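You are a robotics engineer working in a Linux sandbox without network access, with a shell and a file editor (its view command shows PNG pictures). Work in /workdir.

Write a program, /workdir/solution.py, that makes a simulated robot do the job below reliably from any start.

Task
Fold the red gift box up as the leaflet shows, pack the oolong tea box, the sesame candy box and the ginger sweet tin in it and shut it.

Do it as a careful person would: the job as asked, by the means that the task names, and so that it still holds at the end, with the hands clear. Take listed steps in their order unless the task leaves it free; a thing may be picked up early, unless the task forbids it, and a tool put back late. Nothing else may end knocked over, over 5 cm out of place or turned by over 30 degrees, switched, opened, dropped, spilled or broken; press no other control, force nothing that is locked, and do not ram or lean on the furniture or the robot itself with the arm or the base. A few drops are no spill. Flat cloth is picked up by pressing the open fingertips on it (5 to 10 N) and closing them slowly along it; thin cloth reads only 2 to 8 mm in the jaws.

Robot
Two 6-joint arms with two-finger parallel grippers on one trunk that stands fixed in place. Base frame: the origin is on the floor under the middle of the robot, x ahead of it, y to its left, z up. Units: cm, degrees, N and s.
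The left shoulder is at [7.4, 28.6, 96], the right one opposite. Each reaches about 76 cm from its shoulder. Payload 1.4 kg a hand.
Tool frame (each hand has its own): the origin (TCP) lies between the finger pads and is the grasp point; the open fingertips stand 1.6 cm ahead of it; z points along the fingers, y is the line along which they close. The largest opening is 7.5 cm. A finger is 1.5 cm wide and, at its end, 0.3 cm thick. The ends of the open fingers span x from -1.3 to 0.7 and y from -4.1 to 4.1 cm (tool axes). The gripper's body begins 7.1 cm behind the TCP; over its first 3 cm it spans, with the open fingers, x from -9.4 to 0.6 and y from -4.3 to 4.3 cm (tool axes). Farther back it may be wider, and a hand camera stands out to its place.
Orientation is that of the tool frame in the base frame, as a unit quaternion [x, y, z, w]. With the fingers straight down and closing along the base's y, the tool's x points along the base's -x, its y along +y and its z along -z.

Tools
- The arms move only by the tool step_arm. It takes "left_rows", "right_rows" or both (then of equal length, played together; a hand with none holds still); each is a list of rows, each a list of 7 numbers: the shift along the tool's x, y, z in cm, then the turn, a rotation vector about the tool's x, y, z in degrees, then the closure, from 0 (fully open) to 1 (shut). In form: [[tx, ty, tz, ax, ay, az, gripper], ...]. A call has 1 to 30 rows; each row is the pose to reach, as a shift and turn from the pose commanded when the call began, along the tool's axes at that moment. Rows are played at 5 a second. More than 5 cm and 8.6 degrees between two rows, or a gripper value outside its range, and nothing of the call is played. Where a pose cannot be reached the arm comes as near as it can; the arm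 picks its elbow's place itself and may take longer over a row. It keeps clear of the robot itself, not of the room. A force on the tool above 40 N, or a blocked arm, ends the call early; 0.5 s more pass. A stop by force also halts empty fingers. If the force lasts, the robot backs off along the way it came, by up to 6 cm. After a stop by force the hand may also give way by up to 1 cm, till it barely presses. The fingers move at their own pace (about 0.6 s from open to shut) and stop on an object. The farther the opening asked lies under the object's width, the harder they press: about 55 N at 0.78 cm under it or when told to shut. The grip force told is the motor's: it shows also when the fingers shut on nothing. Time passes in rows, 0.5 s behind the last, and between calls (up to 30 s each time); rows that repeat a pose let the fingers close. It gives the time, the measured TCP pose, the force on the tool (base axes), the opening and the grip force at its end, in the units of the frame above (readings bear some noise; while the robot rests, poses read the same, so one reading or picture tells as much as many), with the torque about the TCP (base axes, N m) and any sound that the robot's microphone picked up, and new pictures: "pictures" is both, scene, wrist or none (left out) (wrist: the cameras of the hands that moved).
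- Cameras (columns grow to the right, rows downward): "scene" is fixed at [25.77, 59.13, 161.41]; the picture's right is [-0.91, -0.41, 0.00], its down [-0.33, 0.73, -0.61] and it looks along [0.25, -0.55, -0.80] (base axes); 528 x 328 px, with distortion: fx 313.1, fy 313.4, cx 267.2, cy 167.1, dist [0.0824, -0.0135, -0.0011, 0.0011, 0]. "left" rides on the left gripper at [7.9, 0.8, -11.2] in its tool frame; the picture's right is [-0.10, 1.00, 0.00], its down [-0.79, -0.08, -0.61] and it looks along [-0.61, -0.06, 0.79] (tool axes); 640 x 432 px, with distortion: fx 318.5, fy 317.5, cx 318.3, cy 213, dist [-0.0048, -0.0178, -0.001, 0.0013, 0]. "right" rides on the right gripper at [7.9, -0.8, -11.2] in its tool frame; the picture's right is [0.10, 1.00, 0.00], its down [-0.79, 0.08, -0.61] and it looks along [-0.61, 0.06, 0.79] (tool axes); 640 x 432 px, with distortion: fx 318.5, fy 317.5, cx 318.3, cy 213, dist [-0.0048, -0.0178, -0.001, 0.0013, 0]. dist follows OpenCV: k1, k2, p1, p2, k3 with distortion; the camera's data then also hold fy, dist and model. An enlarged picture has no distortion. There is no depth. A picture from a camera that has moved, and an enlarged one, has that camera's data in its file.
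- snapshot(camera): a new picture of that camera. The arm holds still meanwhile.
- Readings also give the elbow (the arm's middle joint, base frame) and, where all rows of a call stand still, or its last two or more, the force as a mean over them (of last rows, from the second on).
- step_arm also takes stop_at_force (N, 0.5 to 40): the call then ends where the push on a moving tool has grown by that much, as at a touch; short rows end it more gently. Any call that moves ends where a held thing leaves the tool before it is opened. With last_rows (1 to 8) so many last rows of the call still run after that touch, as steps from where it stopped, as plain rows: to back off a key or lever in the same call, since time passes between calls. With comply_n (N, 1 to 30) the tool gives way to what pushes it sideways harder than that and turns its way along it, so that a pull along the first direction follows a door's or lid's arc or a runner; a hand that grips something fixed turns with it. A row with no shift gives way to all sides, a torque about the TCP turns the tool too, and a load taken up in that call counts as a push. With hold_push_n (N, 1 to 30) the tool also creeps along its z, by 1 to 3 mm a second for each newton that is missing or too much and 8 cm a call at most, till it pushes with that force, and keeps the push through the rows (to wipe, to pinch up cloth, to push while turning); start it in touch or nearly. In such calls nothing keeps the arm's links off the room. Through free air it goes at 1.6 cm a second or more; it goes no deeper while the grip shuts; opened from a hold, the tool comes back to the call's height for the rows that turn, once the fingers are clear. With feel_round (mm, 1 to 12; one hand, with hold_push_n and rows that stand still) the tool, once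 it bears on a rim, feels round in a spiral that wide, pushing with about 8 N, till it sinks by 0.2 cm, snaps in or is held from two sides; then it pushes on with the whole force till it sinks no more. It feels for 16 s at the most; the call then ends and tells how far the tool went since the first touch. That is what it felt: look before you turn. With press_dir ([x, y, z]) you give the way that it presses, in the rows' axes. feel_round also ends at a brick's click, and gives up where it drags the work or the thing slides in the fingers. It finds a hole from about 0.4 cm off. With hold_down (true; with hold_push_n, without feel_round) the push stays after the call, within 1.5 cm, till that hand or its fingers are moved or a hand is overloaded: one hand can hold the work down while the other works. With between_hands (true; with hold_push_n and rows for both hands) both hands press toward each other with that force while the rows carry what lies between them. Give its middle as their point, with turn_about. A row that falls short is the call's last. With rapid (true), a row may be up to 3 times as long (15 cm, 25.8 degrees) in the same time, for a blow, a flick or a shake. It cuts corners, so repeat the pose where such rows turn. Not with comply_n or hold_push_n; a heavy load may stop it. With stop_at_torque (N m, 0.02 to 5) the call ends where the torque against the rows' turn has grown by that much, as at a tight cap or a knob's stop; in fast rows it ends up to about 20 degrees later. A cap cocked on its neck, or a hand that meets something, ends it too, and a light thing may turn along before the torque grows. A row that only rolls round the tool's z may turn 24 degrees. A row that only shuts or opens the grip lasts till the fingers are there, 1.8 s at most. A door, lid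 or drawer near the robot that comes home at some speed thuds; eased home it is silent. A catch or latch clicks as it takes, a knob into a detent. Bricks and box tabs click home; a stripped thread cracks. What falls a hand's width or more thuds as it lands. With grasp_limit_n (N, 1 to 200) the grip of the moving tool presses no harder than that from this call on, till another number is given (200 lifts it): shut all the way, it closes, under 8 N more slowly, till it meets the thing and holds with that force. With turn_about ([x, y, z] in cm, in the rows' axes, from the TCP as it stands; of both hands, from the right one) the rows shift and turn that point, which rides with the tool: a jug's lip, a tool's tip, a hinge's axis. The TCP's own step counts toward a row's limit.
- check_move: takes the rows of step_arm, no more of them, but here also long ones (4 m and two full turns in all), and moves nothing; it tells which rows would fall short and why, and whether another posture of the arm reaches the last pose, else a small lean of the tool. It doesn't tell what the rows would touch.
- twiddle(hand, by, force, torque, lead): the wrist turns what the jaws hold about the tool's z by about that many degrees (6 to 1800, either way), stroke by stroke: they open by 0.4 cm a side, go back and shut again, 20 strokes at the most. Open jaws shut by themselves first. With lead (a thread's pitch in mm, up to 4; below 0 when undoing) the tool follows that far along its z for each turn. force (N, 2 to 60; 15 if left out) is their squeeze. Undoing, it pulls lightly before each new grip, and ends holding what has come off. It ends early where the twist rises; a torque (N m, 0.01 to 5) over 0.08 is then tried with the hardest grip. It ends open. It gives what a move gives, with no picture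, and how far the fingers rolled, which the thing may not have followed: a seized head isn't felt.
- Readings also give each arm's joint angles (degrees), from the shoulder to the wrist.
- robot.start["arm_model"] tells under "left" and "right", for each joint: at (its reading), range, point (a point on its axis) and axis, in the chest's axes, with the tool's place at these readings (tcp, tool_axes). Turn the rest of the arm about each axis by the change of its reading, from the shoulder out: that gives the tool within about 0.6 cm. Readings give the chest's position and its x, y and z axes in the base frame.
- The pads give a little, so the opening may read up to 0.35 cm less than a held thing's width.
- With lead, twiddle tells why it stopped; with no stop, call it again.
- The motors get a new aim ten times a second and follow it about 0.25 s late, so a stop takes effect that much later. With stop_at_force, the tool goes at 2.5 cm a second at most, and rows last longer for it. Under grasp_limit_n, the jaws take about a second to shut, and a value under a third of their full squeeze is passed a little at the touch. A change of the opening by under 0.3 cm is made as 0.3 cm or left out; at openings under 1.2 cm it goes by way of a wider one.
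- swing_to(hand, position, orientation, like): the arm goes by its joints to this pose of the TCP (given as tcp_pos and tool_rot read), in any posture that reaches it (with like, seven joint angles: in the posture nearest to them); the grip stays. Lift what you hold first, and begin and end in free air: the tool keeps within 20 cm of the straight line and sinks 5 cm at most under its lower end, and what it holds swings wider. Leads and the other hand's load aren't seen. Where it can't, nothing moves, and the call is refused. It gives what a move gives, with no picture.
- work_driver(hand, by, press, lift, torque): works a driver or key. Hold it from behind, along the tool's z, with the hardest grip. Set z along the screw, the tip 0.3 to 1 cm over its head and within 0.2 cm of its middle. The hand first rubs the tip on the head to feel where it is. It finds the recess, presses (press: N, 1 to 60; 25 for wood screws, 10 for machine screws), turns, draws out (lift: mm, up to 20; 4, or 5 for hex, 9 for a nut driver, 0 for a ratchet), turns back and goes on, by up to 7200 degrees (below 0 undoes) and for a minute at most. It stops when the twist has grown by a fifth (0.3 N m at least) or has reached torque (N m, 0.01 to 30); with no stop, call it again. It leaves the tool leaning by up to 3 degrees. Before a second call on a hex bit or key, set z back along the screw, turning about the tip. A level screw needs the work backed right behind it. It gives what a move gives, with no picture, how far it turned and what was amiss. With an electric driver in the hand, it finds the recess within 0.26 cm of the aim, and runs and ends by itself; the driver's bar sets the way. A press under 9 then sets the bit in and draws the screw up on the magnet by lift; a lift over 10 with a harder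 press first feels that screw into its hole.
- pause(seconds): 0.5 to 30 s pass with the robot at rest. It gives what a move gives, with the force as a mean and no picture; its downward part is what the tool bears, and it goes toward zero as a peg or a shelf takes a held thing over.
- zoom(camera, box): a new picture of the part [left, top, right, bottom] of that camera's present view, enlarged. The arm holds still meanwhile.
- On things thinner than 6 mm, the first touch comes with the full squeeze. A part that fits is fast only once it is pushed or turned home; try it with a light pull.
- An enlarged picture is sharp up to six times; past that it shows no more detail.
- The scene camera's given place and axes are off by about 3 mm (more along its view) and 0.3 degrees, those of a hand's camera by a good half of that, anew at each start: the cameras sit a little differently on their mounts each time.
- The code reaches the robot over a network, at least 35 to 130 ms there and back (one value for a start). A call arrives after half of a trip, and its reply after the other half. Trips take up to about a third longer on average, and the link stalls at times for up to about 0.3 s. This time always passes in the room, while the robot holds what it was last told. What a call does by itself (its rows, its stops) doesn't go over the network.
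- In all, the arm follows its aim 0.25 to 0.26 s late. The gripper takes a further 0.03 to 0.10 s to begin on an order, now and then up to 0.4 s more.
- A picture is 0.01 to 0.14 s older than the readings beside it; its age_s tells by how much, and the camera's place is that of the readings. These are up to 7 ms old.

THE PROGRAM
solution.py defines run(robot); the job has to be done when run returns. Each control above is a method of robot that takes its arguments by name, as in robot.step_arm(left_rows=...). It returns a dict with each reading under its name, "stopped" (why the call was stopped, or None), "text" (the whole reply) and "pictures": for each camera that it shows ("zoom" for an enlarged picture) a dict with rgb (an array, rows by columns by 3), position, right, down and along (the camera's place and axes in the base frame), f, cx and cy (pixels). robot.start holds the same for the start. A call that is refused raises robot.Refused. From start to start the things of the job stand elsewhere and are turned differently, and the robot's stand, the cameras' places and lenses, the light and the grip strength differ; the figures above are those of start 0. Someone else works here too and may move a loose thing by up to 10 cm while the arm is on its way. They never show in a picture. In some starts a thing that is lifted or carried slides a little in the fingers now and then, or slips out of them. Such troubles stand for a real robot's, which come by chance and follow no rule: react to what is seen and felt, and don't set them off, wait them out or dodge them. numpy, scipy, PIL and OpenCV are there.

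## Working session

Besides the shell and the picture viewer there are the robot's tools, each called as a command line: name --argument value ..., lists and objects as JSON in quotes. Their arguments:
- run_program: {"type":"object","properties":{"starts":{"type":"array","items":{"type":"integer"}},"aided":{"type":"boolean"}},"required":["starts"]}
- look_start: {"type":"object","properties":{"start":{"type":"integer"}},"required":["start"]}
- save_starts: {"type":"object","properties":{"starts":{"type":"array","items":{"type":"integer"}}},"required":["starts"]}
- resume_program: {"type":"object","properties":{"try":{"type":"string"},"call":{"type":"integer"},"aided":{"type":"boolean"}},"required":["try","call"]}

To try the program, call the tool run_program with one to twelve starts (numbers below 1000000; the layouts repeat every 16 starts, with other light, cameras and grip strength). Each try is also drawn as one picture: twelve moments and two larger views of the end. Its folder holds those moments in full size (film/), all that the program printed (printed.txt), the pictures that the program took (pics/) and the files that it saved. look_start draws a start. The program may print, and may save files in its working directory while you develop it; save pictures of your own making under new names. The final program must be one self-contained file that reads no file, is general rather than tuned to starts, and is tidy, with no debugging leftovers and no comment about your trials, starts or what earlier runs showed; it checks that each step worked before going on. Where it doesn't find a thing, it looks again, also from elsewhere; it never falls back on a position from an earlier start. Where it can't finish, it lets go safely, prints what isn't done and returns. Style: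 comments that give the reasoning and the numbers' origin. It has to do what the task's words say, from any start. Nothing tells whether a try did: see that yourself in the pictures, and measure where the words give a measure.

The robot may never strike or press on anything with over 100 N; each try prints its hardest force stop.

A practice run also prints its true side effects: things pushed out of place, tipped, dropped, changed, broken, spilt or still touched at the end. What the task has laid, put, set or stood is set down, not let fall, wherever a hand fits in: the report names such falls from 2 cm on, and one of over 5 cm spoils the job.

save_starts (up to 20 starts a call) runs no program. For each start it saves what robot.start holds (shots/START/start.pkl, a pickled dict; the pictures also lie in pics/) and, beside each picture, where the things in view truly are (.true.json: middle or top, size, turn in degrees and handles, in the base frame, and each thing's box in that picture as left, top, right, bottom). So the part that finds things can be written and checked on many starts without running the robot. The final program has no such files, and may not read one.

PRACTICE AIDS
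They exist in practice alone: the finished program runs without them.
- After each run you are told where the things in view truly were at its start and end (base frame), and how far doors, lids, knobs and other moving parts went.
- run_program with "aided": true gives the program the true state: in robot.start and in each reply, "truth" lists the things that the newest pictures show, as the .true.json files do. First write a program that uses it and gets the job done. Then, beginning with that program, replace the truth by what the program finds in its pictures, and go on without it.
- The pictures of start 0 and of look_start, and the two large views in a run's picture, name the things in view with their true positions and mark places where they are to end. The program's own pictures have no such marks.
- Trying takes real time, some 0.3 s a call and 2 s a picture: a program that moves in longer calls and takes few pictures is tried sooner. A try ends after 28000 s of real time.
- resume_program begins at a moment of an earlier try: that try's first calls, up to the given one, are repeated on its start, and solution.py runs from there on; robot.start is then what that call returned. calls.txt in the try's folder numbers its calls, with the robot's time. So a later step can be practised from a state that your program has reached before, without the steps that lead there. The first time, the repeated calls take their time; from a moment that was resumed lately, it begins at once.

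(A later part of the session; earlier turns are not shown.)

```bash
cd /workdir; cat vis.py f1.py f2.py f3.py f4.py e15.py e14.py
```

```text
# ---------------------------------------------------------------- the box
def both(P): return P+[(-x,y) for x,y in P[::-1] if x]
HALF=.15
PANELS={'floor':(None,None,None,both([(10.33,-6.4),(10.33,6.4)]),[]),
 'front wall':('floor',(0,-6.4),(-1,0,0),both([(10.1,-13.2),(10.1,-6.4)]),[[(1,-13.2),(10.1,-13.2)],[(-10.1,-13.2),(-1,-13.2)],[(-1,-13.2),(-.85,-12.65),(-.5,-12.3),(0,-12.17),(.5,-12.3),(.85,-12.65),(1,-13.2)]]),
 'back wall':('floor',(0,6.4),(1,0,0),both([(10.1,6.4),(10.1,13.25)]),[]),
 'lid':('back wall',(0,13.25),(1,0,0),both([(9.3,13.25),(9.3,25.72)]),[]),
 'tuck flap':('lid',(0,25.72),(1,0,0),both([(8.85,25.72),(8.85,29.6),(8.67,30.52),(8.15,31.3),(7.37,31.82),(6.45,32.0)]),None)}
for s,n in((1,'right '),(-1,'left ')):
    m=lambda P:[(s*x,y) for x,y in P][::s];ax=(0,-s,0)
    ear=[(10,6.75),(15.7,6.75),(16.05,7.1),(16.05,11.42),(13.6,12.78),(10,13.03)]
    PANELS[n+'back ear']=('back wall',(s*10,0),ax,m(ear),None)
    PANELS[n+'front ear']=('front wall',(s*10,0),ax,m([(x,-y) for x,y in ear[::-1]]),None)
    PANELS[n+'outer wall']=('floor',(s*10.33,0),ax,m([(10.33,-6.55),(17.13,-6.55),(17.13,6.55),(10.33,6.55)]),[m([(10.33,-6.55),(17.13,-6.55)]),m([(17.13,6.55),(10.33,6.55)])])
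    PANELS[n+'wall top']=(n+'outer wall',(s*17.13,0),ax,m([(17.13,-6.15),(17.8,-6.15),(17.8,6.15),(17.13,6.15)]),[])
    PANELS[n+'inner wall']=(n+'wall top',(s*17.8,0),ax,m([(17.8,-6.15),(24.55,-5.85),(24.55,5.85),(17.8,6.15)]),[m([(17.8,-6.15),(24.55,-5.85),(24.55,-4.7)]),m([(24.55,-2),(24.55,2)]),m([(24.55,4.7),(24.55,5.85),(17.8,6.15)])])
    PANELS[n+'lid wing']=('lid',(s*9.18,0),ax,m([(9.18,13.4),(10.7,13.8),(12.2,14.8),(13.8,16.7),(15.15,18.8),(15.15,23),(9.18,25.15)]),None)
SLOTS=[[(x-.25,y-1.32),(x-.25,y+1.32),(x+.25,y+1.32),(x+.25,y-1.32)] for x in(-9.67,9.67) for y in(-3.33,3.33)]
NAMES=list(PANELS);HINGES=NAMES[1:]
def frames(ang):
    F={'floor':(np.eye(3),np.array([0,0,HALF]))}
    for k in HINGES:
        par,pt,ax=PANELS[k][:3];R0,t0=F[par];R=rot(ax,ang.get(k,0));p=np.array([*pt,0.]);F[k]=(R0@R,t0+R0@(p-R@p))
    return F
def outline_samples(step=.45):
    """points on the panels' borders: panel, place and outward normal in the flat blank, cut edge or crease"""
    out=[]
    for i,(k,(par,pt,ax,poly,cuts)) in enumerate(PANELS.items()):
        if cuts is None:
            j=next(j for j in range(len(poly)) if all(abs(np.cross([*np.subtract(poly[j-d],pt),0],ax)[2])<.01 for d in(0,1)))
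            cuts=[poly[j:]+poly[:j]]
        cut=[(a,b) for c in cuts for a,b in zip(c,c[1:])]
        folds=[(a,b) for a,b in zip(poly,poly[1:]+poly[:1]) if (a,b) not in cut and np.hypot(*np.subtract(a,b))>3 and not(a[1]==b[1]<-13 or abs(a[0]+b[0])>49)]
        slots=[(a,b) for c in SLOTS for a,b in zip(c,c[1:]+c[:1])] if k=='floor' else []
        for segs,is_cut in((cut,1),(folds,0),(slots,2)):
            for a,b in segs:
                d=np.subtract(b,a);L=np.hypot(*d);n=max(1,int(L/step/(1 if is_cut else 2)))
                out+=[(i,*(a+d*(t+.5)/n),d[1]/L,-d[0]/L,is_cut) for t in range(n)]
    return np.array(out)
SAMPLES=outline_samples();S_PANEL=SAMPLES[:,0].astype(int);S_CUT=SAMPLES[:,5]>0
def carried(k):return [k]+[x for c in HINGES if PANELS[c][0]==k for x in carried(c)]
MOVES={k:np.isin(S_PANEL,[NAMES.index(c) for c in carried(k)]) for k in HINGES}
POLY={k:np.array(v[3]) for k,v in PANELS.items()}
def ray_hits(F,eye,P):
    """for rays from eye through the points P: the ray parameter at which each panel is met, else inf"""
    out=np.full((len(NAMES),len(P)),np.inf)
    for i,k in enumerate(NAMES):
        R,t=F[k];e=(eye-t)@R;d=(P-eye)@R;s=-e[2]/np.where(np.abs(d[:,2])<1e-9,1e-9,d[:,2]);q=e[:2]+s[:,None]*d[:,:2]
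        V=POLY[k];E=np.roll(V,-1,0)-V;N=np.c_[-E[:,1],E[:,0]]
        out[i]=np.where((q@N.T>=(V*N).sum(1)).all(1)&(s>0),s,np.inf)
    return out
def project(c,P):
    d=P-c['position'];z=np.maximum(d@c['along'],.5);x=d@c['right']/z;y=d@c['down']/z
    if c.get('dist') is not None:
        k1,k2,p1,p2,k3=c['dist'];r2=np.minimum(x*x+y*y,2.5);k=1+r2*(k1+r2*(k2+r2*k3))
        x,y=x*k+2*p1*x*y+p2*(r2+2*x*x),y*k+p1*(r2+2*y*y)+2*p2*x*y
    return np.stack([c['f']*x+c['cx'],(c.get('fy') or c['f'])*y+c['cy']],-1)
def sample(img,u):
    return cv2.remap(img,np.float32(u[...,0]),np.float32(u[...,1]),cv2.INTER_LINEAR,borderValue=0)
class View:
    """A picture, its colour classes and the error of its camera's place (shift, turn about the pivot)."""
    def __init__(s,pic,pivot=None,err=None,sigma=(1.,3.),grey=None):
        s.pic=pic;s.pivot=np.array(pic['position'] if pivot is None else pivot,float)
        s.err=np.zeros(6) if err is None else np.array(err,float);s.err0=s.err.copy();s.sigma=np.repeat(sigma,3)
        f=cv2.GaussianBlur(pic['rgb'].astype(np.float32),(0,0),.6)+4
        if grey is None:grey=np.median(f[395:425,230:400].reshape(-1,3),0)
        s.grey=grey;f*=np.float32(np.mean(grey)/np.array(grey));r,g,b=cv2.split(f)
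        s.a=np.log(r/g);s.b=np.log(g/b);s.r=r
        s.red=((s.a>.62)&(s.b<.2+.3*(s.a-.62)+.15)).astype(np.float32)
        s.pale=((s.a<.5)&(s.b>.16)&(g>38)).astype(np.float32)
        s.level=g-.42*r
    def cam(s):
        R=Rot.from_rotvec(np.radians(s.err[3:])).as_matrix();c=dict(s.pic)
        for k in('right','down','along'):c[k]=R@np.array(c[k])
        c['position']=s.pivot+s.err[:3]+R@(np.array(c['position'])-s.pivot);return c
class Box:
    def __init__(s,pose,ang=None):s.pose=np.array(pose,float);s.ang={k:0. for k in HINGES};s.ang.update(ang or {});s.z=74.
    def copy(s):return Box(s.pose,s.ang)
    @property
    def R(s):return rot([0,0,1],s.pose[2])
    @property
    def c(s):return np.array([*s.pose[:2],s.z])
    def frames(s):
        R,c=s.R,s.c;return {k:(R@A,c+R@t) for k,(A,t) in frames(s.ang).items()}
def border(F,cam):
    """world points and outward normals of the border samples, on the face that the camera sees"""
    A=np.array([F[k][0] for k in NAMES])[S_PANEL];t=np.array([F[k][1] for k in NAMES])[S_PANEL]
    M=t+np.einsum('nij,nj->ni',A[:,:,:2],SAMPLES[:,1:3]);N=np.einsum('nij,nj->ni',A[:,:,:2],SAMPLES[:,3:5])
    up=A[:,:,2]*np.sign(((cam['position']-M)*A[:,:,2]).sum(1))[:,None]
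    away=((cam['position']-M)*N).sum(1)<0
    return M+HALF*up,N,up
def visible(F,cam,shape):
    P,N,up=border(F,cam);eye=cam['position'];ray=eye-P;dist=np.linalg.norm(ray,axis=1);ray/=dist[:,None]
    u=project(cam,P);t=project(cam,P+.05*np.cross(up,N))-u;t/=np.linalg.norm(t,axis=1)[:,None]+1e-9
    n=np.c_[t[:,1],-t[:,0]];n*=np.sign(((project(cam,P+.05*N)-u)*n).sum(1))[:,None]
    ok=((P-eye)@cam['along']>4)&(u>4).all(1)&(u<np.array(shape[1::-1])-5).all(1)&((ray*up).sum(1)>.13)
    i=np.flatnonzero(ok);px=dist[i]/cam['f'];n3=n[i,:1]*cam['right']+n[i,1:]*cam['down']
    inner=ray_hits(F,eye,P[i]-2.5*px[:,None]*n3);inner[S_PANEL[i],np.arange(len(i))]=np.inf
    side=2*HALF*np.abs((up[i]*n3).sum(1))*((ray[i]*N[i]).sum(1)>0)
    outer=ray_hits(F,eye,P[i]+(side+.1+2*px)[:,None]*n3).min(0)
    free=np.isinf(outer)|(SAMPLES[i,5]==2)&(outer>1)
    ok[i]=(inner.min(0)>1)&(free|S_CUT[i]&(side>1.5*px)&(outer>1))
    return np.flatnonzero(ok),P,u,n
def find_edges(v,u,n,reach):
    """along each normal, the nearest place where red card gives way to wood or to the pale cut edge"""
    s=np.arange(-reach-3,reach+3.01,.5);U=u[:,None]+n[:,None]*s[None,:,None]
    L,red,pale=(sample(x,U) for x in(v.level,v.red,v.pale))
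    D=(L[:,7:-5]-L[:,5:-7])*((red[:,:-12]>.5)&(np.maximum(np.maximum(pale[:,12:],pale[:,10:-2]),pale[:,8:-4])>.5))
    s=s[6:-6];k=(np.minimum(D,25)*.9+D*.1).__mul__(1-.5*np.abs(s)/reach).argmax(1);j=np.arange(len(k))
    near=np.abs(s[None]-s[k][:,None])<=1.01;w=np.maximum(D,0)**2*near
    return (w*s).sum(1)/(w.sum(1)+1e-9),D[j,k]>5
def refine(box,views,free=(),pose_sigma=None,reaches=(24,16,10,6,4,3,3),ang_sigma=15.):
    """Gauss-Newton fit of camera errors, box pose and free hinges to the edges found"""
    free=list(free);x0=np.r_[box.pose,[box.ang[k] for k in free]];nb=3+len(free)
    sig=np.r_[pose_sigma or (1e-3,)*3,np.broadcast_to(ang_sigma,len(free)),np.concatenate([v.sigma for v in views])]
    for reach in reaches:
        F=box.frames();J=[];r=[];info=[]
        for m,v in enumerate(views):
            cam=v.cam();i,P,u,n=visible(F,cam,v.red.shape)
            if not len(i):info.append((i,i,i,i));continue
            e,good=find_edges(v,u[i],n[i],reach);info.append((i,u[i],good,e));i=i[good];P=P[i]
            d=P-cam['position'];z=d@cam['along'];n3=n[i,:1]*cam['right']+n[i,1:]*cam['down']
            g=cam['f']/z[:,None]*(n3-((n3*d).sum(1)/z)[:,None]*cam['along']);rad=np.pi/180
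            A=np.zeros((len(i),len(sig)));A[:,:2]=g[:,:2];A[:,2]=np.cross(P-box.c,g)[:,2]*rad
            for j,k in enumerate(free):
                par,pt,ax=PANELS[k][:3];R,t=F[par];A[:,3+j]=np.cross(P-t-R@[*pt,0],g)@(R@ax)*MOVES[k][i]*rad
            A[:,nb+6*m:nb+6*m+3]=-g;A[:,nb+6*m+3:nb+6*m+6]=-np.cross(P-v.pivot-v.err[:3],g)*rad
            w=np.where(S_CUT[i],1,.5)/np.hypot(1.5,.15*cam['f']/z);J.append(A*w[:,None]);r.append(e[good]*w)
        if not J:break
        J=np.vstack(J);r=np.concatenate(r)
        dev=np.r_[np.r_[box.pose,[box.ang[k] for k in free]]-x0,np.concatenate([v.err-v.err0 for v in views])];dx=np.zeros(len(sig))
        for scale in(reach/4,reach/7,reach/10):
            w=1/(1+((r-J@dx)/max(scale,.4))**2);H=J.T@(J*w[:,None])+np.diag(sig**-2.)
            dx=np.linalg.solve(H,J.T@(w*r)-dev/sig**2)
        box.pose+=dx[:3]
        for j,k in enumerate(free):box.ang[k]+=dx[3+j]
        for m,v in enumerate(views):v.err+=dx[nb+6*m:nb+6*m+6];v.info=info[m]
    sd=np.sqrt(np.diag(np.linalg.inv(H))) if len(J) else sig
    for m,v in enumerate(views):v.sd=sd[nb+6*m:nb+6*m+6];v.info=info[m];v.hits=int((info[m][2]&(np.abs(info[m][3])<1.5)).sum()) if len(info[m][0]) else 0
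    return dict(zip(free,sd[3:nb]))
def overlay(box,v):
    im=v.pic['rgb'].copy();i,u,good,e=v.info
    for q,g,x in zip(u,good,e):cv2.circle(im,tuple(np.round(q).astype(int)),1,(0,255,255) if g and abs(x)<1.5 else (0,0,255),-1)
    return im
def front_lift(b,X=-1.2):
    A=lambda:b.A('front wall')[0];h='right';RH=ori(0,30,180)
    b.do('left',b.at([-20,14,16],ori(320,30,190),1),b.at([-22,2,16],RH,1),b.at([-12,1.5,12],RH,1));b.fly(right=b.at([X,-14,6],ori(90,6,180),.4));b.look('left');b.look('right')
    b.do('left',b.at([-6.5,1.5,2],RH,1),b.at([-6,1.5,.3],RH,1),v=2);b.do('left',b.at([-6,1.5,.3],RH,1,F=[0,-3,-22]),v=1,tag='hold')
    L=lambda y,z,F=None,g=.4:b.at([X,y,z],RL,g,fing(RL,[0,1,0],g),F)
    tip=lambda:b.tip(h,fing(RL,[0,1,0],b.g[h]))
    for t,N,D in((8,12,6),(15,12,6),(28,10,4),(28,9,4)):
        RL=ori(90,t,180)
        b.do(h,L(-15,2),L(-14.2,.1),L(-14.2,.1,[0,0,-3]),v=1);b.look(h);z0=tip()[2]
        b.do(h,L(-13.2,z0,[0,5,-3]),L(-13.2,z0,[0,N+2,-D]),v=.6);b.look(h);y0=tip()[1];log('t',t,A(),z0,tip())
        def arc(a):
            t=min(5,a/3);n=N*min(1,(70-a)/40)
            return L(y0+6.8-6.8*cos(a),z0+6.8*sin(a),[0,n*cos(a)+t*sin(a),-n*sin(a)+t*cos(a)])
        out=[]
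        for a in [0,3,6,9,12,15,18,21,24,27,30,35,42,49,56]:
            b.do(h,arc(a),v=.3,pictures='wrist' if a%6==0 else None);a%6 or out.append(A())
            if tip()[2]>3.8 or tip()[1]>y0+3:break
        log(out)
        if tip()[2]>3.7 and tip()[1]<y0+3.5:break
        b.do(h,L(-15,tip()[2]),L(-16,3),v=1,pictures='wrist');b.ang()
    RL=ori(90,30,180);b.do(h,L(-11.5,3.5,[0,4,1],.4),L(-9.5,3.8,[0,5,1],.4),v=1,pictures='wrist');log(A(),tip())
    b.do(h,L(-13,2,g=.4),L(-19,2,g=.4),L(-17,2,g=1),L(-17,1,g=1),v=1);b.look(h);log(A(),tip())
def front_press(b,X=3):
    h='right';a0=b.A('front wall')[0]
    W=lambda a,F=0,r=5.3:b.at(on_panel(b,'front wall',[np.interp(a,[0,120],[X,X]),-6.4-r,-.45],{'front wall':a}),ori(72,np.interp(a,[30,70],[48,35]),190),1,F=[0,F*sin(a)*(1 if F<8 else .8),F*cos(a)])
    b.do(h,W(8,0,9));b.look(h);b.do(h,W(max(8,a0-15),0,5.8));b.track(h,*[W(x,6) for x in np.arange(a0,125,12)],v=1.5);b.snap(h);b.ang();RH=ori(0,30,180)
    b.do('left',b.at([-6,1.5,.5],RH,1),b.at([-12,1.5,12],RH,1),v=2)
    press_wall(b,h,'front',W);b.do(h,W(60,0,12));b.guess({'front wall':90});b.snap('scene');b.ang('end')
def lid_edge(a,s=0,bend=1.):
    """point on the tuck flap s cm from its edge, with the give of the two outer creases"""
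    k=bend*min(1,a/16);R,t=frames({'back wall':a,'lid':13*k,'tuck flap':4*k})['tuck flap'];return R@[0,32-s,-.15]+t,a+17*k
def back_lift(b,X=-5):
    h='left';RH=ori(85,53,180);HP=[X,-3.5,.3];RL=ori(270,10,180);off=fing(RL,[0,-1,0]);L=lambda y,z,F=None:b.at([X,y,z],RL,0,off,F)
    b.fly(left=L(30,10),right=b.at([X,-8,9],RH,1));b.look('left',tag='l');b.look('right',tag='r')
    b.do('right',b.at([X,-3.5,2],RH,1),b.at(HP,RH,1),v=2);b.do('right',b.at(HP,RH,1,F=[0,2,-20]),v=1,tag='hold')
    b.do(h,L(33.2,2),L(33,.1),L(33,.1,[0,0,-3]),v=1.5);b.look(h,tag='land');z0=b.tip(h,off)[2]
    b.do(h,L(32,z0,[0,-4,-3]),L(32,z0,[0,-7,-3]),v=.6);b.look(h,tag='push');log(b.tip(h,off),b.force(h))
    y0=b.tip(h,off)[1];rep=lambda t:log(t,b.A('back wall','lid','tuck flap'),b.tip(h,off),b.force(h).round(0))
    def E(a,N):
        e=lid_edge(a)[0];d=V(0,6.4,0)-e;d/=np.linalg.norm(d);e+=d*min(a/100,.2);R=RY(-min(a,25)*.6)@ori(270,np.interp(a,[0,20],[10,18]),180)
        return b.at(e+[X,0,z0],R,0,off,N*d+min(1.5,a/4)*V(0,-sin(a),cos(a)))
    for A in((0,1,2,3,5),(8,12,16),(20,24)):
        b.do(h,*[E(a,6) for a in A],v=.4 if A[0]<5 else 1,pictures='both');rep(A[-1])
    b.wait(2);b.do(h,E(16,2),E(8,1),L(35,3),v=1.5,pictures='both');rep('set');b.look(h,tag='set')
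def press_wall(b,h,which,W,goal=148):
    """W(a,F): goal on the wall's outer face"""
    A=lambda:b.A(which+' wall','left %s ear'%which,'right %s ear'%which);F=17;b.relax(h)
    for i in range(7):
        b.do(h,W(goal-4,F),v=1);b.wait(1);b.snap(h);a=A();log('  press',F,a,b.tip(h),b.force(h).round(0))
        if a[0]>=goal-2 or b.dry and F>15:break
        F+=2
    b.wait(10);b.snap(h)
    if A()[0]>=goal:b.do(h,W(goal-4,F-4),v=1)
    b.wait(20);b.snap(h);log('  held',A())
    b.do(h,W(goal-6,6),*[W(x,0) for x in np.arange(goal-10,70,-10)],v=1.5,pictures='both');log('  free',A())
def back_turn(b,X=-4):
    h='left';O=V(0,0,0);rep=lambda t:log(t,b.A('back wall','lid','tuck flap'),b.tip(h,O),b.force(h).round(0),b.trim[h].round(0),b.r[h+'_width'])
    def P(t,r,g=1,N=0,T=0):
        R=RX(max(t+4,34)-90)@RY(-np.interp(t,[5,80],[22,30]))@DOWN;d=V(0,cos(t),sin(t))
        return b.at(V(X,6.4,.15)+r*d,R,g,O,N*d+T*V(0,-sin(t),cos(t)))
    def U(y,z,g):R=P(0,0).R;R=b.box.R.T@R;return b.at([X+.6,y,z],R,g,fing(R,[0,-1,0],g))
    e=on_panel(b,'tuck flap',[0,32,0]);b.do(h,U(e[1]+2.5,2,.3),v=2);b.look(h,tag='under');b.track(h,U(e[1]+1.5,.8,.3),U(e[1]-2.2,.8,.3),v=1.5)
    b.do(h,P(11,24.3,.3),v=1);b.do(h,P(12,24.3,.6),P(12,24.3),P(12,24.3),grasp_limit_n=40,pictures='wrist');rep('pinched')
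    r=np.hypot(*(b.tip(h,O)[1:]-[6.4,.15]))
    for A in((16,22,28),(34,40,46),(56,68,80),(92,102,108)):
        b.track(h,*[P(t,r,1,np.interp(t,[16,22,46,70],[3,7,7,3]),1.5) for t in A],v=2,along=V(0,cos(A[1]),sin(A[1])));b.snap('scene');rep(A[-1])
    b.wait(8);b.relax(h);b.do(h,*[P(t,r,1,1) for t in(95,80,68,60)],v=2);b.do(h,P(60,r,.3),P(58,31,.3),v=2,pictures='scene');rep('free')
def back_press(b,X=-5):
    h='left';a0=b.A('back wall')[0]
    def W(a,F=0,r=5.3):return b.at(on_panel(b,'back wall',[X,6.4+r,-.45],{'back wall':a}),RY(-10)@ori(280,np.interp(a,[60,90,125],[58,45,30]),190),1,F=[0,-F*sin(a)*(1 if F<8 else .8),F*cos(a)])
    w=W(a0-14);w.p=w.p+b.box.R@V(0,13,8);b.fly(left=w);b.look(h,tag='press');b.do(h,W(a0-14),v=2)
    b.track(h,*[W(x,6) for x in np.arange(a0,135,12)],v=1.5);b.snap('scene');b.ang();RH=ori(85,53,180)
    b.do('right',b.at([X,-3.5,.5],RH,1),b.at([X,-6,1.2],RH,1),b.at([X,-17,3],RH,1),v=2)
    press_wall(b,h,'back',W);w=W(70);w.p=w.p+b.box.R@V(0,6,5);b.do(h,w);b.guess({'back wall':90,'lid':7});b.snap('scene');b.ang('end')
def on_panel(b,name,flat,ang={}):
    R,t=frames({**b.box.ang,**ang})[name];return R@np.array(flat,float)+t
def carry(b,poses,h='left',X=-6):
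    a=b.A('front wall')[0];b.sync();b.skip=['front wall'];R=RX(90-a)@RY(-25)@DOWN;P=lambda r:on_panel(b,'front wall',[X,-6.4-r,0]);O=V(0,0,0)
    b.fly(**{h:b.at(P(13),R,.3,O)});b.look(h,tag='carry');b.do(h,b.at(P(9.5),R,.3,O),b.at(P(5),R,.3,O),v=2);b.do(h,b.at(P(5),R,1,O),grasp_limit_n=20,tag='pinch')
    tip=b.tip(h,O);Rg=b.box.R.T@b.pose(h)[1]
    for goal in poses:
        p0=b.box.pose.copy();n=int(max(abs(goal[2]-p0[2])/5,np.hypot(*(goal[:2]-p0[:2]))/2))+1;G=[]
        for t in np.arange(1,n+1)/n:b.box.pose=p0+(goal-p0)*t;G.append(b.at(tip+[0,0,.15],Rg,1,O))
        b.skip=NAMES;b.do(h,*G,v=1.5,w=4,pictures='scene');b.ang('carried')
    b.do(h,b.at(tip,Rg,.5,O));b.do(h,b.at(P(13),R,.5,O),v=2);b.look(h,tag='carried');b.skip=[]
def hold(b,h,tip,R,N=18):
    b.fly(**{h:b.at(V(*tip[:2],10)-R[:,2]*3,R,1)});b.look(h)
    b.do(h,b.at(V(*tip[:2],2),R,1),b.at(V(*tip[:2],.3),R,1),v=2);b.do(h,b.at(V(*tip[:2],.3),R,1,F=[0,0,-N]),v=1)
def unhold(b,h):
    p,R=b.pose(h);b.do(h,Goal(p+[0,0,.3],R),v=1);b.do(h,Goal(p+[0,0,12],R))
def ear(b,h,which):
    s=-SIDES[h];f=-1 if which=='front' else 1;name='%s %s ear'%(h,which);b.skip=[name]
    def G(e,F=0,up=0,gapz=0):
        r,z=np.interp(e,[0,60],[5,4.2]),np.interp(e,[0,60],[3.5,4.4])
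        R=ori(90+s*np.interp(e,[100,150],[48,32]),np.interp(e,[-20,70],[60,30]),270+92*s) if f>0 else ori(90+s*np.interp(e,[0,100],[70,95]),30,270+70*s)
        n=frames({**b.box.ang,name:e})[name][0][:,2]
        return b.at(on_panel(b,name,[s*(10+r),f*(6.4+z),-.6],{name:e})+up*(-R[:,2]),R,1,F=F*n)
    e0=b.A(name)[0]-22
    b.fly(**{h:G(e0,up=8)});b.look(h,tag=name);b.do(h,G(e0,up=3),G(e0),v=2)
    e=145;b.do(h,*[G(x,2) for x in np.arange(e0+20,e,12)],G(e,2),v=1,pictures='both')
    for i in range(3):
        got=b.A(name)[0];log('  ear',e,got,b.A(which+' wall'),b.tip(h),b.force(h).round(0))
        if got>147 or b.dry:break
        e+=min(15,151-got);b.do(h,G(e,2),v=1,pictures='both')
    b.wait(25);b.look(h);b.do(h,*[G(x) for x in np.arange(e-12,60,-12)],G(60),v=1.5);b.do(h,G(60,up=9),pictures='both');b.guess({name:88});b.ang(name);b.sync();b.skip=[]
def ears(b,h):
    s=-SIDES[h];o=OTHER[h];hold(b,o,[-14*s,0],ori(90-60*s,25,270+45*s))
    ear(b,h,'front');b.do(h,b.at([s*22,-4,12],ori(90+50*s,45,270+65*s),1));ear(b,h,'back');unhold(b,o)
def upright(b,h,which):
    s=-SIDES[h];name=which+' wall';b.skip=NAMES;a0=b.A(name)[0];f=-1 if which=='front' else 1;O=V(0,0,.6);ear='%s %s ear'%(h,which)
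    R=RX(25 if f>0 else 20)@RY(10*s)@ori(0,0,270)
    G=lambda a,g,up=0:b.at(on_panel(b,ear,[s*14.3,f*10,0],{name:a})-up*R[:,2],R,g,O)
    b.fly(**{h:G(a0,.4,7)});b.look(h,tag=name);b.do(h,G(a0,.4),v=2);b.do(h,G(a0,1),grasp_limit_n=8)
    b.do(h,G((a0+92)/2,1),G(94,1),v=1,pictures='both');a1=b.A(name);b.wait(5)
    b.do(h,G(94,.4),G(94,.4),pictures='both');a2=b.A(name);b.do(h,G(90,.4,7),pictures='both');log('upright',which,a0,a1,a2,b.A(name,ear));b.sync()
def side_names(h):return [h+x for x in(' outer wall',' wall top',' inner wall')]
def side_pt(b,h,a,p,r,z=-.15):
    n=side_names(h);t=min(p/2,13)+max(0,p-103);return on_panel(b,n[2],[-SIDES[h]*(17.8+r),0,z],dict(zip(n,(a,t,p-t))))
def side_hold(b,h):
    s=-SIDES[h];hold(b,OTHER[h],[-3*s,0],ori(90-35*s,28,270+35*s),20)
def side_lift(b,h):
    s=-SIDES[h];n=side_names(h);b.skip=NAMES;RL=ori(90+90*s,10,270);off=fing(RL,[-s,0,0]);Y=-2;L=lambda x,z,F=(0,0):b.at([s*x,Y,z],RL,0,off,[-s*F[0],0,F[1]])
    rep=lambda t:log(t,b.A(*n),b.tip(h,off),b.force(h).round(0),b.trim[h].round(1))
    b.fly(**{h:L(26,7)});b.look(h,tag='side');b.do(h,L(25.8,2),L(25.6,.1),L(25.6,.1,(0,-3)),v=1.5);b.look(h);z0=b.tip(h,off)[2]
    b.do(h,L(24.55,z0,(4,-3)),L(24.55,z0,(9,-3)),v=.6);b.look(h);rep('pushed')
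    def E(c,N):
        d=V(-s*cos(c),0,-sin(c));R=RX(min(c/3,15))@ori(90+90*s,np.interp(c,[0,60],[10,15]),270)
        return b.at(V(s*17.45,Y,z0)-7.0*d,R,0,off,N*d+min(3,c/5)*V(-s*sin(c),0,cos(c)))
    b.do(h,*[E(a,9) for a in(0,2,4,7,10,15)],v=.4)
    for A in((20,25,30),(35,40,45),(50,55,58)):
        b.track(h,*[E(a,8) for a in A],v=.6,along=True);b.snap(h);rep(A[-1])
    b.wait(3);b.relax(h);b.do(h,E(50,3),E(40,0),L(27,4),L(29,5),v=1.5,pictures='wrist');rep('set');b.look(h)
    if sum(b.A(*n))<10:b.dump();raise SystemExit
def side_roll(b,h):
    s=-SIDES[h];n=side_names(h);a0,t0,i0=b.A(*n);p0=t0+i0;b.skip=NAMES;r=4.6
    def G(a,p,g=1,F=(0,0),dr=0,dn=0,dx=0):
        c=a+p;R=RX(np.interp(c,[40,120],[15,25]))@ori(90+90*s,np.interp(c,[35,75,105,140,175,230],[58,50,35,20,0,-5]),270)
        P=side_pt(b,h,a,p,r+dr,-.25-dn)+[dx*s,0,0];P[2]=max(P[2],.7)
        return b.at(P,R,g,fing(R,[s,0,0],g),[s*F[0],0,F[1]])
    rep=lambda t:log(t,b.A(*n),b.A('front wall','back wall',h+' front ear',h+' back ear'),b.tip(h,fing(b.box.R.T@b.pose(h)[1],[s,0,0],b.g[h])),b.trim[h].round(0),b.r[h+'_width'])
    b.do(h,G(a0,p0,dr=5,dn=1.5),v=2);b.look(h,tag='roll');b.track(h,G(a0,p0,dr=3.5,dn=1.8),G(a0,p0,dr=1,dn=1.5),v=1.5);p1=p0+10;b.snap(h);rep('in')
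    b.track(h,G(a0+5,p0+10,dr=1),G(15,45,dr=.5),G(25,50),G(37,55),G(50,60),v=1.5);b.snap(h);rep('rise')
    b.do(h,*[G(50,60,g) for g in(.8,.6,.4,.2,0)],v=1);b.track(h,G(62,62,0),G(74,65,0),G(85,68,0),v=1.5);b.snap(h);rep('up')
    if b.A(n[0])[0]<60 and not b.dry:b.dump();raise SystemExit
    for P in((80,92),(102,112),(120,128),(136,145)):
        b.track(h,*[G(89,p,0) for p in P],v=.7,w=4);b.snap(h);rep(P[-1])
    b.zoom([5*s,0,4],12);b.save('rolled')
    x=s*side_pt(b,h,90,145,r,-.25)[0];R=RX(25)@ori(0,0,270);z=side_pt(b,h,90,145,r)[2]
    for w,xo,dz in((5.5,x+5.5,0),(10.55-x,10.55,0),(2.4,10.55,-.4),(1.6,10.55,-.6),(1,10.55,-.6),(0,10.1,-.6)):
        b.track(h,*[b.at([s*(xo-w/2),0,z+dz],R,1-w/7.5)]*2,v=.7,grasp_limit_n=40);b.snap(h);rep('w %.1f'%w)
    b.relax(h);b.do(h,*[b.at([s*9.5,0,z],R,.5)]*2);b.do(h,b.at([s*9.5,-4,12],R,.5),pictures='both');b.ang('side')
def run(robot):
    b=load(robot,'044_start15/lifted');b.skip=NAMES
    back_turn(b);b.guess({'back wall':58});b.save('turned')
    if b.A('back wall')[0]<40:return
    back_press(b);b.save('back');b.skip=['front wall']
    front_lift(b);b.guess({'front wall':30});b.save('flift')
    if b.A('front wall')[0]<10:return
    front_press(b);b.save('front');b.dump()
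def run(robot):
    b=load(robot,'039_start15/sidelift')
    side_roll(b,'right');b.zoom([5,0,4],14);b.save('side');b.dump()
```

```bash
cd /workdir; cat pl.py fake.py p3.py lg.sh mk.sh mos.py; ls shots/0 shots/0/pics; ls runs | tail -5
```

```text
"""planning helpers on top of core/vis"""
import sys,os
for f in('arm0','core','vis'):exec(open('/workdir/%s.py'%f).read().replace("LOG=open('log.txt','w')","LOG=sys.stdout"))
st=pickle.load(open('/workdir/shots/4/start.pkl','rb'));ARM={h:Arm(st,h) for h in SIDES}
def panel_gap(box,S,skip=()):
    best=(9,'')
    for k,(R,t) in box.frames().items():
        if k in skip or (abs(R[2,2])>.995 and t[2]<74.5):continue
        P=POLY[k];L=(S[:,:3]-t)@R;E=np.roll(P,-1,0)-P;D=L[:,None,:2]-P
        u=np.clip((D*E).sum(2)/(E*E).sum(1),0,1);d=np.linalg.norm(D-u[...,None]*E,axis=2).min(1)
        inside=(E[:,0]*D[...,1]-E[:,1]*D[...,0]>=0).all(1);d=np.hypot(np.where(inside,0,d),L[:,2])-.15-S[:,3]
        if d.min()<best[0]:best=(round(d.min(),1),'%s/%d'%(k,d.argmin()))
    return best
def hand(box,h,tip,R,g,off=TIP):
    Rw=box.R@R;p=box.c+box.R@np.array(tip,float)-Rw@off;a=ARM[h];q,e=a.solve(p,Rw)
    m=np.minimum(q-a.rng[:,0],a.rng[:,1]-q);S=a.spheres(q,g)
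    return dict(q=q,lim=m.min() if e<.05 else -e,S=S,body=bodygap(S),table=np.delete(S[:,2]-S[:,3],[0,1,2,3,10,11,12,13]).min()-74)
def show(H,tag='',box=None,skip=(),other=None):print(tag,'lim %.0f body %.1f table %.1f'%(H['lim'],H['body'],H['table']),H['q'].round(0),'%.1f %s'%panel_gap(box,H['S'],skip) if box else '','arms %.1f'%gap(H['S'],other['S']) if other else '')
def holder(boxes,h,tip,others,g=1,azs=range(0,360,20),tilts=(10,20,30,40,50),xazs=range(0,360,30),n=3,skip=()):
    out=[]
    for az in azs:
      for t in tilts:
        for xa in xazs:
            H=hand(boxes[0],h,tip,ori(az,t,xa),g)
            if H['lim']<3:continue
            ga=min([gap(H['S'],o['S']) for o in others]+[9]);pg=min(panel_gap(b,H['S'],skip) for b in boxes)
            out.append((min(ga-1,pg[0]+1,H['table']+1,H['body']+1,H['lim']/3),az,t,xa,ga,pg,H['table'],H['body'],H['q']))
    out.sort(key=lambda x:-x[0])
    for o in out[:n]:print('%.1f ori(%d,%d,%d) gap %.1f'%o[:5],'panel %.1f %s'%o[5],'table %.1f body %.1f'%o[6:8],o[8].round(0))
_q=ARM['left'].at;_p,_R=ARM['left'].fk(_q)
def hand_only(box,h,tip,R,g,off=TIP):
    S=ARM[h].spheres(ARM[h].at,g)[:37];p0,R0=ARM[h].fk(ARM[h].at);return (S[:,:3]-p0)@R0,S[:,3]
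def dp(h,steps,cands,g=1,cap=2.2,maxturn=32,others=(),tipskip=(0,1,2,3,10,11,12,13),offf=None):
    """steps: (box, tip, touched panels); best smooth sequence of ori(az,tilt,xaz)"""
    L,rad=hand_only(None,h,None,None,g);Rs=[ori(*c) for c in cands];M=[];body=np.delete(np.arange(37),tipskip)
    for box,tip,touch in steps:
        m=[]
        for c,R in zip(cands,Rs):
            off=TIP if offf is None else offf(R);S=np.c_[((L-off)@R.T+tip)@box.R.T+box.c,rad];v=np.delete(S[:,2]-S[:,3],[0,1,2,3,10,11,12,13]).min()-74
            if v>.8:v=min(v,panel_gap(box,S,touch)[0])
            if v>.3:v=min(v,panel_gap(box,S[body])[0]+.7)
            if v>.3:
                H=hand(box,h,tip,R,g,off);v=min([v,H['lim']/4,H['body']+1,panel_gap(box,H['S'][37:])[0]]+[gap(H['S'],o['S'])-1 for o in others])
            m.append(min(v,cap))
        M.append(np.array(m))
    Q=np.array([Rot.from_matrix(R).as_quat() for R in Rs]);D=2*np.degrees(np.arccos(np.clip(np.abs(Q@Q.T),0,1)))
    C=np.exp(-2*M[0]);back=[]
    for m in M[1:]:
        T=C[:,None]+np.where(D>maxturn,99,1e-5*D**2);back.append(T.argmin(0));C=T.min(0)+np.exp(-2*m)
    i=[C.argmin()]
    for k in back[::-1]:i.append(k[i[-1]])
    print(h,' '.join('%s %.1f'%(cands[j],m[j]) for j,m in zip(i[::-1],M)))
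"""kinematics-only dry run of solution.py: python3 fake.py START"""
import json,runpy
from pl import *
class Refused(Exception):pass
class Fake:
    Refused=Refused
    def __init__(s,n):
        s.start=pickle.load(open(f'/workdir/shots/{n}/start.pkl','rb'));T=s.T={}
        for c in('scene','left','right'):
            for t in json.load(open(f'/workdir/shots/{n}/pics/000_{c}.true.json'))['things']:T[t['name']]=t
        for k in HINGES:T.setdefault('red gift box '+k,{'name':'red gift box '+k,'now':0})
        s.start['truth']=list(T.values());s.r=dict(s.start);s.cmd={};s.q={};s.g={};s.n=0;s.told=set()
        if os.environ.get('FROM'):
            t,cmd,g,tr,err=pickle.load(open('/workdir/runs/'+os.environ['FROM']+'.pkl','rb'));s.T={v['name']:v for v in tr.values()};s.start['truth']=list(s.T.values())
            for h in ARM:s.start.update({h+'_tcp_pos':list(cmd[h][0]),h+'_tool_rot':list(Rot.from_matrix(cmd[h][1]).as_quat()),h+'_joint angles':list(np.insert(ARM[h].solve(*cmd[h])[0],2,0))})
            s.r=dict(s.start);s.start=dict(s.start);del s.start['arm_model']
        for h in ARM:s.cmd[h]=(np.array(s.r[h+'_tcp_pos']),Rot.from_quat(s.r[h+'_tool_rot']).as_matrix());s.q[h]=np.array(s.r[h+'_joint angles'])[Arm.J];s.g[h]=0
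    def place(s,p):s.T['red gift box'].update(centre=[p[0],p[1],74.1],yaw=p[2])
    def step_arm(s,left_rows=None,right_rows=None,**kw):
        rows={h:x for h,x in(('left',left_rows),('right',right_rows)) if x};c0=dict(s.cmd);w=[99,99,(9,'')];s.n+=1
        for i in range(len(list(rows.values())[0])):
            for h in rows:
                r=np.array(rows[h][i]);p,R=c0[h];new=(p+R@r[:3],R@vr(r[3:6]))
                if np.linalg.norm(new[0]-s.cmd[h][0])>5 or np.linalg.norm(rv(new[1].T@s.cmd[h][1]))>8.6:print('ROW TOO LONG',s.n)
                s.cmd[h]=new;s.g[h]=r[6];s.q[h]=ARM[h].ik(*new,s.q[h])[0]
            S={h:ARM[h].spheres(s.q[h],s.g[h]) for h in ARM}
            w=[min(w[0],gap(S['left'],S['right'])),min([w[1]]+[bodygap(S[h]) for h in rows]),min([w[2]]+[panel_gap(s.bot.box,S[h][np.r_[4:10,14:len(S[h])]],getattr(s.bot,'skip',())) for h in rows if s.bot.last[h].F is None]+[(9,'')])]
        if w[0]<1 or w[1]<.3 or w[2][0]<-.3:
            f=sys._getframe(1)
            while f.f_code.co_name in('go','do','fly','park','track'):f=f.f_back
            if f.f_lineno not in s.told:print('call',s.n,list(rows),'arms %.1f body %.1f'%tuple(w[:2]),'%.1f %s'%w[2],open('/workdir/solution.py').readlines()[f.f_lineno-1].strip()[:70]);s.told.add(f.f_lineno)
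        s.r=dict(s.r,t=s.r['t']+1,text='',stopped=None)
        for h in ARM:s.r.update({h+'_tcp_pos':list(s.cmd[h][0]),h+'_tool_rot':list(Rot.from_matrix(s.cmd[h][1]).as_quat()),h+'_joint angles':list(np.insert(s.q[h],2,0)),h+'_width':7.5*(1-s.g[h])})
        return s.r
    def pause(s,seconds):return s.r
    def snapshot(s,camera):return {'pictures':s.start['pictures'],'truth':s.start['truth']}
    def zoom(s,camera,box):return {'pictures':{'zoom':s.start['pictures'][camera]},'truth':s.start['truth']}
os.makedirs('/tmp/fk',exist_ok=True);os.chdir('/tmp/fk')
runpy.run_path('/workdir/solution.py')['run'](Fake(int(sys.argv[1])))
print(''.join(l[:130].rstrip()+'\n' for l in open('log.txt') if 'UNREACH' in l)[:700],'dry run ok')
from pl import *
O=V(0,0,0)
for P in([44,15,-20],[43,15,-30],[43,19,-30],[43,12,-30],[42,15,-40]):
    print('==',P);B=lambda **k:Box(P,{x.replace('_',' '):v for x,v in k.items()})
    f=lambda H:'%.0f/%.1f/%.1f'%(H['lim'],H['body'],H['table'])
    print(' lift',[f(hand(B(),'left',[-5,32,.1],RY(-l)@ori(270,10,180),0,V(0,3.8,1.6))) for l in(0,10,20,30)])
    print(' pinch',[f(hand(B(),'left',[-5,30.2,3.5],RX(34-90)@RY(-l)@DOWN,1,O)) for l in(25,35,45,55)])
    print(' top',[f(hand(B(),'left',[-5,6.4+24.3*cos(t),24.3*sin(t)],RX(t+4-90)@RY(-l)@DOWN,1,O)) for l in(35,45) for t in(50,80,108)])
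    print(' push',[f(hand(B(),'left',[-5,10,4],ori(az,58,az-90),1)) for az in(285,295,305,315)])
    bx=[B(back_wall=90,lid=12,left_back_ear=-12,front_wall=a) for a in(60,100,125)]
    R=[hand(bx[0],'right',[2,-6.4-5.3*cos(a)+3,5.3*sin(a)+.3],ori(85,t,190),1) for a,t in((30,48),(100,35),(130,35))]+[hand(bx[0],'right',[-2,-8.5,.1],ori(90,8,180),.4,V(0,-2.3,1.6))]
    print(' front',[f(o) for o in R]);holder(bx,'left',[-6,1,.3],R,azs=range(0,61,15),tilts=(20,30,40),xazs=range(150,271,30),skip=('floor',),n=1)
#!/bin/bash
# log of the last run, with the call numbers of the saved moments
R=${1:-$(/workdir/last.sh)}; echo $R; cut -c1-${W:-170} $R/log.txt | head -${N:-70}
grep SAVED $R/log.txt | while read a n b t; do awk -v t=$t -v n=$n '$2<=t+.25{k=$1} END{printf "%s=call %s; ",n,k}' $R/calls.txt; done; date +%T
#!/bin/bash
cat arm0.py core.py vis.py "$@" > solution.py
python3 -m py_compile solution.py
import sys,glob
from PIL import Image,ImageDraw
# usage: mos.py cols width files...
c=int(sys.argv[1]);w=int(sys.argv[2]);F=sys.argv[3:]
h=int(w*.66);W=Image.new('RGB',(w*c,h*((len(F)+c-1)//c)))
for i,f in enumerate(F):
    im=Image.open(f);im=im.resize((w,int(im.size[1]*w/im.size[0])),Image.LANCZOS);ImageDraw.Draw(im).text((3,3),f.split('/')[-1][:-4],fill=(0,255,255))
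    W.paste(im,(w*(i%c),h*(i//c)))
W.save('v.png')
shots/0:
pics
start.pkl

shots/0/pics:
000_left.json
000_left.png
000_left.true.json
000_right.json
000_right.png
000_right.true.json
000_scene.json
000_scene.png
000_scene.true.json
041_start15
042_start15
043_start15
044_start15
045_start15
```

```bash
cd /workdir; ls -ld --time-style=+%d_%H:%M runs/* | awk '{printf "%s %s; ", $6,$7}' | sed 's/runs\///g'; echo; ls -l --time-style=+%d_%H:%M start0/pics | head -3; cat shots/15/pics/000_scene.true.json | head -c 1500
```

```text
31_01:49 002_start10; 31_01:50 003_start10; 31_01:53 004_start4; 31_01:55 005_start14; 31_01:57 006_start14; 31_01:59 007_start14; 31_02:01 008_start14; 31_02:04 009_start14; 31_02:07 010_start12; 31_02:10 011_start5; 31_02:12 012_start5; 31_02:16 013_start12; 31_02:19 014_start12; 31_02:22 015_start14; 31_02:27 016_start14; 31_02:39 017_start5; 31_02:45 018_start4; 31_02:50 019_start4; 31_02:53 020_start5; 31_02:55 021_start15; 31_02:58 022_start15; 31_03:05 023_start0; 31_03:09 024_start0; 31_03:16 025_start15; 31_03:18 026_start15; 31_03:24 027_start15; 31_03:33 028_start15; 31_03:40 029_start0; 31_04:00 030_start0; 31_04:43 031_start15; 31_05:10 032_start15; 31_05:16 033_start15; 31_05:23 034_start15; 31_05:40 035_start15; 31_06:29 036_start15; 31_06:33 037_start15; 31_06:35 038_start15; 31_06:38 039_start15; 31_06:43 040_start15; 31_06:49 041_start15; 31_06:56 042_start15; 31_07:01 043_start15; 31_07:14 044_start15; 31_07:23 045_start15; 
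total 1060
-rw-r--r-- 1 agent agent    275 01_00:00 000_left.json
-rw-r--r-- 1 agent agent 423973 01_00:00 000_left.png
{"time_s": 0.0, "things": [{"name": "red gift box", "centre": [48.7, 10.7, 74.1], "size": [20.6, 12.8, 0.3], "yaw": 4.0, "tilt": 0, "foot_top_z": [74.0, 74.3], "box": [250, 172, 314, 207]}, {"name": "oolong tea box", "centre": [50.7, -26.3, 75.5], "size": [11.5, 4.6, 2.2], "yaw": 30.0, "tilt": 0, "foot_top_z": [74.4, 76.6], "box": [274, 106, 305, 123]}, {"name": "red gift box inside", "top": [48.7, 11.1, 74.3], "size": [16.2, 10.1], "yaw": 4.0}, {"name": "sesame candy box", "centre": [46.9, -19.7, 75.3], "size": [10.0, 4.4, 1.8], "yaw": 30.0, "tilt": 0, "foot_top_z": [74.4, 76.2], "box": [284, 119, 311, 135]}, {"name": "ginger sweet tin", "centre": [43.0, -12.9, 75.3], "size": [5.0, 5.0, 1.8], "yaw": 30.0, "tilt": 0, "foot_top_z": [74.4, 76.2], "box": [299, 133, 313, 145]}, {"name": "red gift box left wall top", "centre": [31.3, 9.5, 74.1], "moves": "turns", "axis": [-0.07, 1.0, 0.0], "pivot": [31.6, 9.5, 74.1], "now": 0.0, "shut_open": [90.0, 0.0], "box": [334, 178, 339, 209]}, {"name": "red gift box left outer wall", "centre": [35.0, 9.7, 74.1], "moves": "turns", "axis": [-0.07, 1.0, 0.0], "pivot": [38.4, 10.0, 74.1], "now": 0.0, "shut_open": [90.0, 0.0], "box": [314, 176, 336, 210]}, {"name": "red gift box left inner wall", "centre": [27.6, 9.2, 74.1], "handles": [[25.1, 9.0, 74.1]], "moves": "turns", "axis": [-0.07, 1.0, 0.0], "pivot": [31.0, 9.4, 74.1], "now": 0.0, "shut_open": [90.0, 0.0], "box": [336, 178, 361, 210]}, {"name": "red gift box left back ear", "centre": [3
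```

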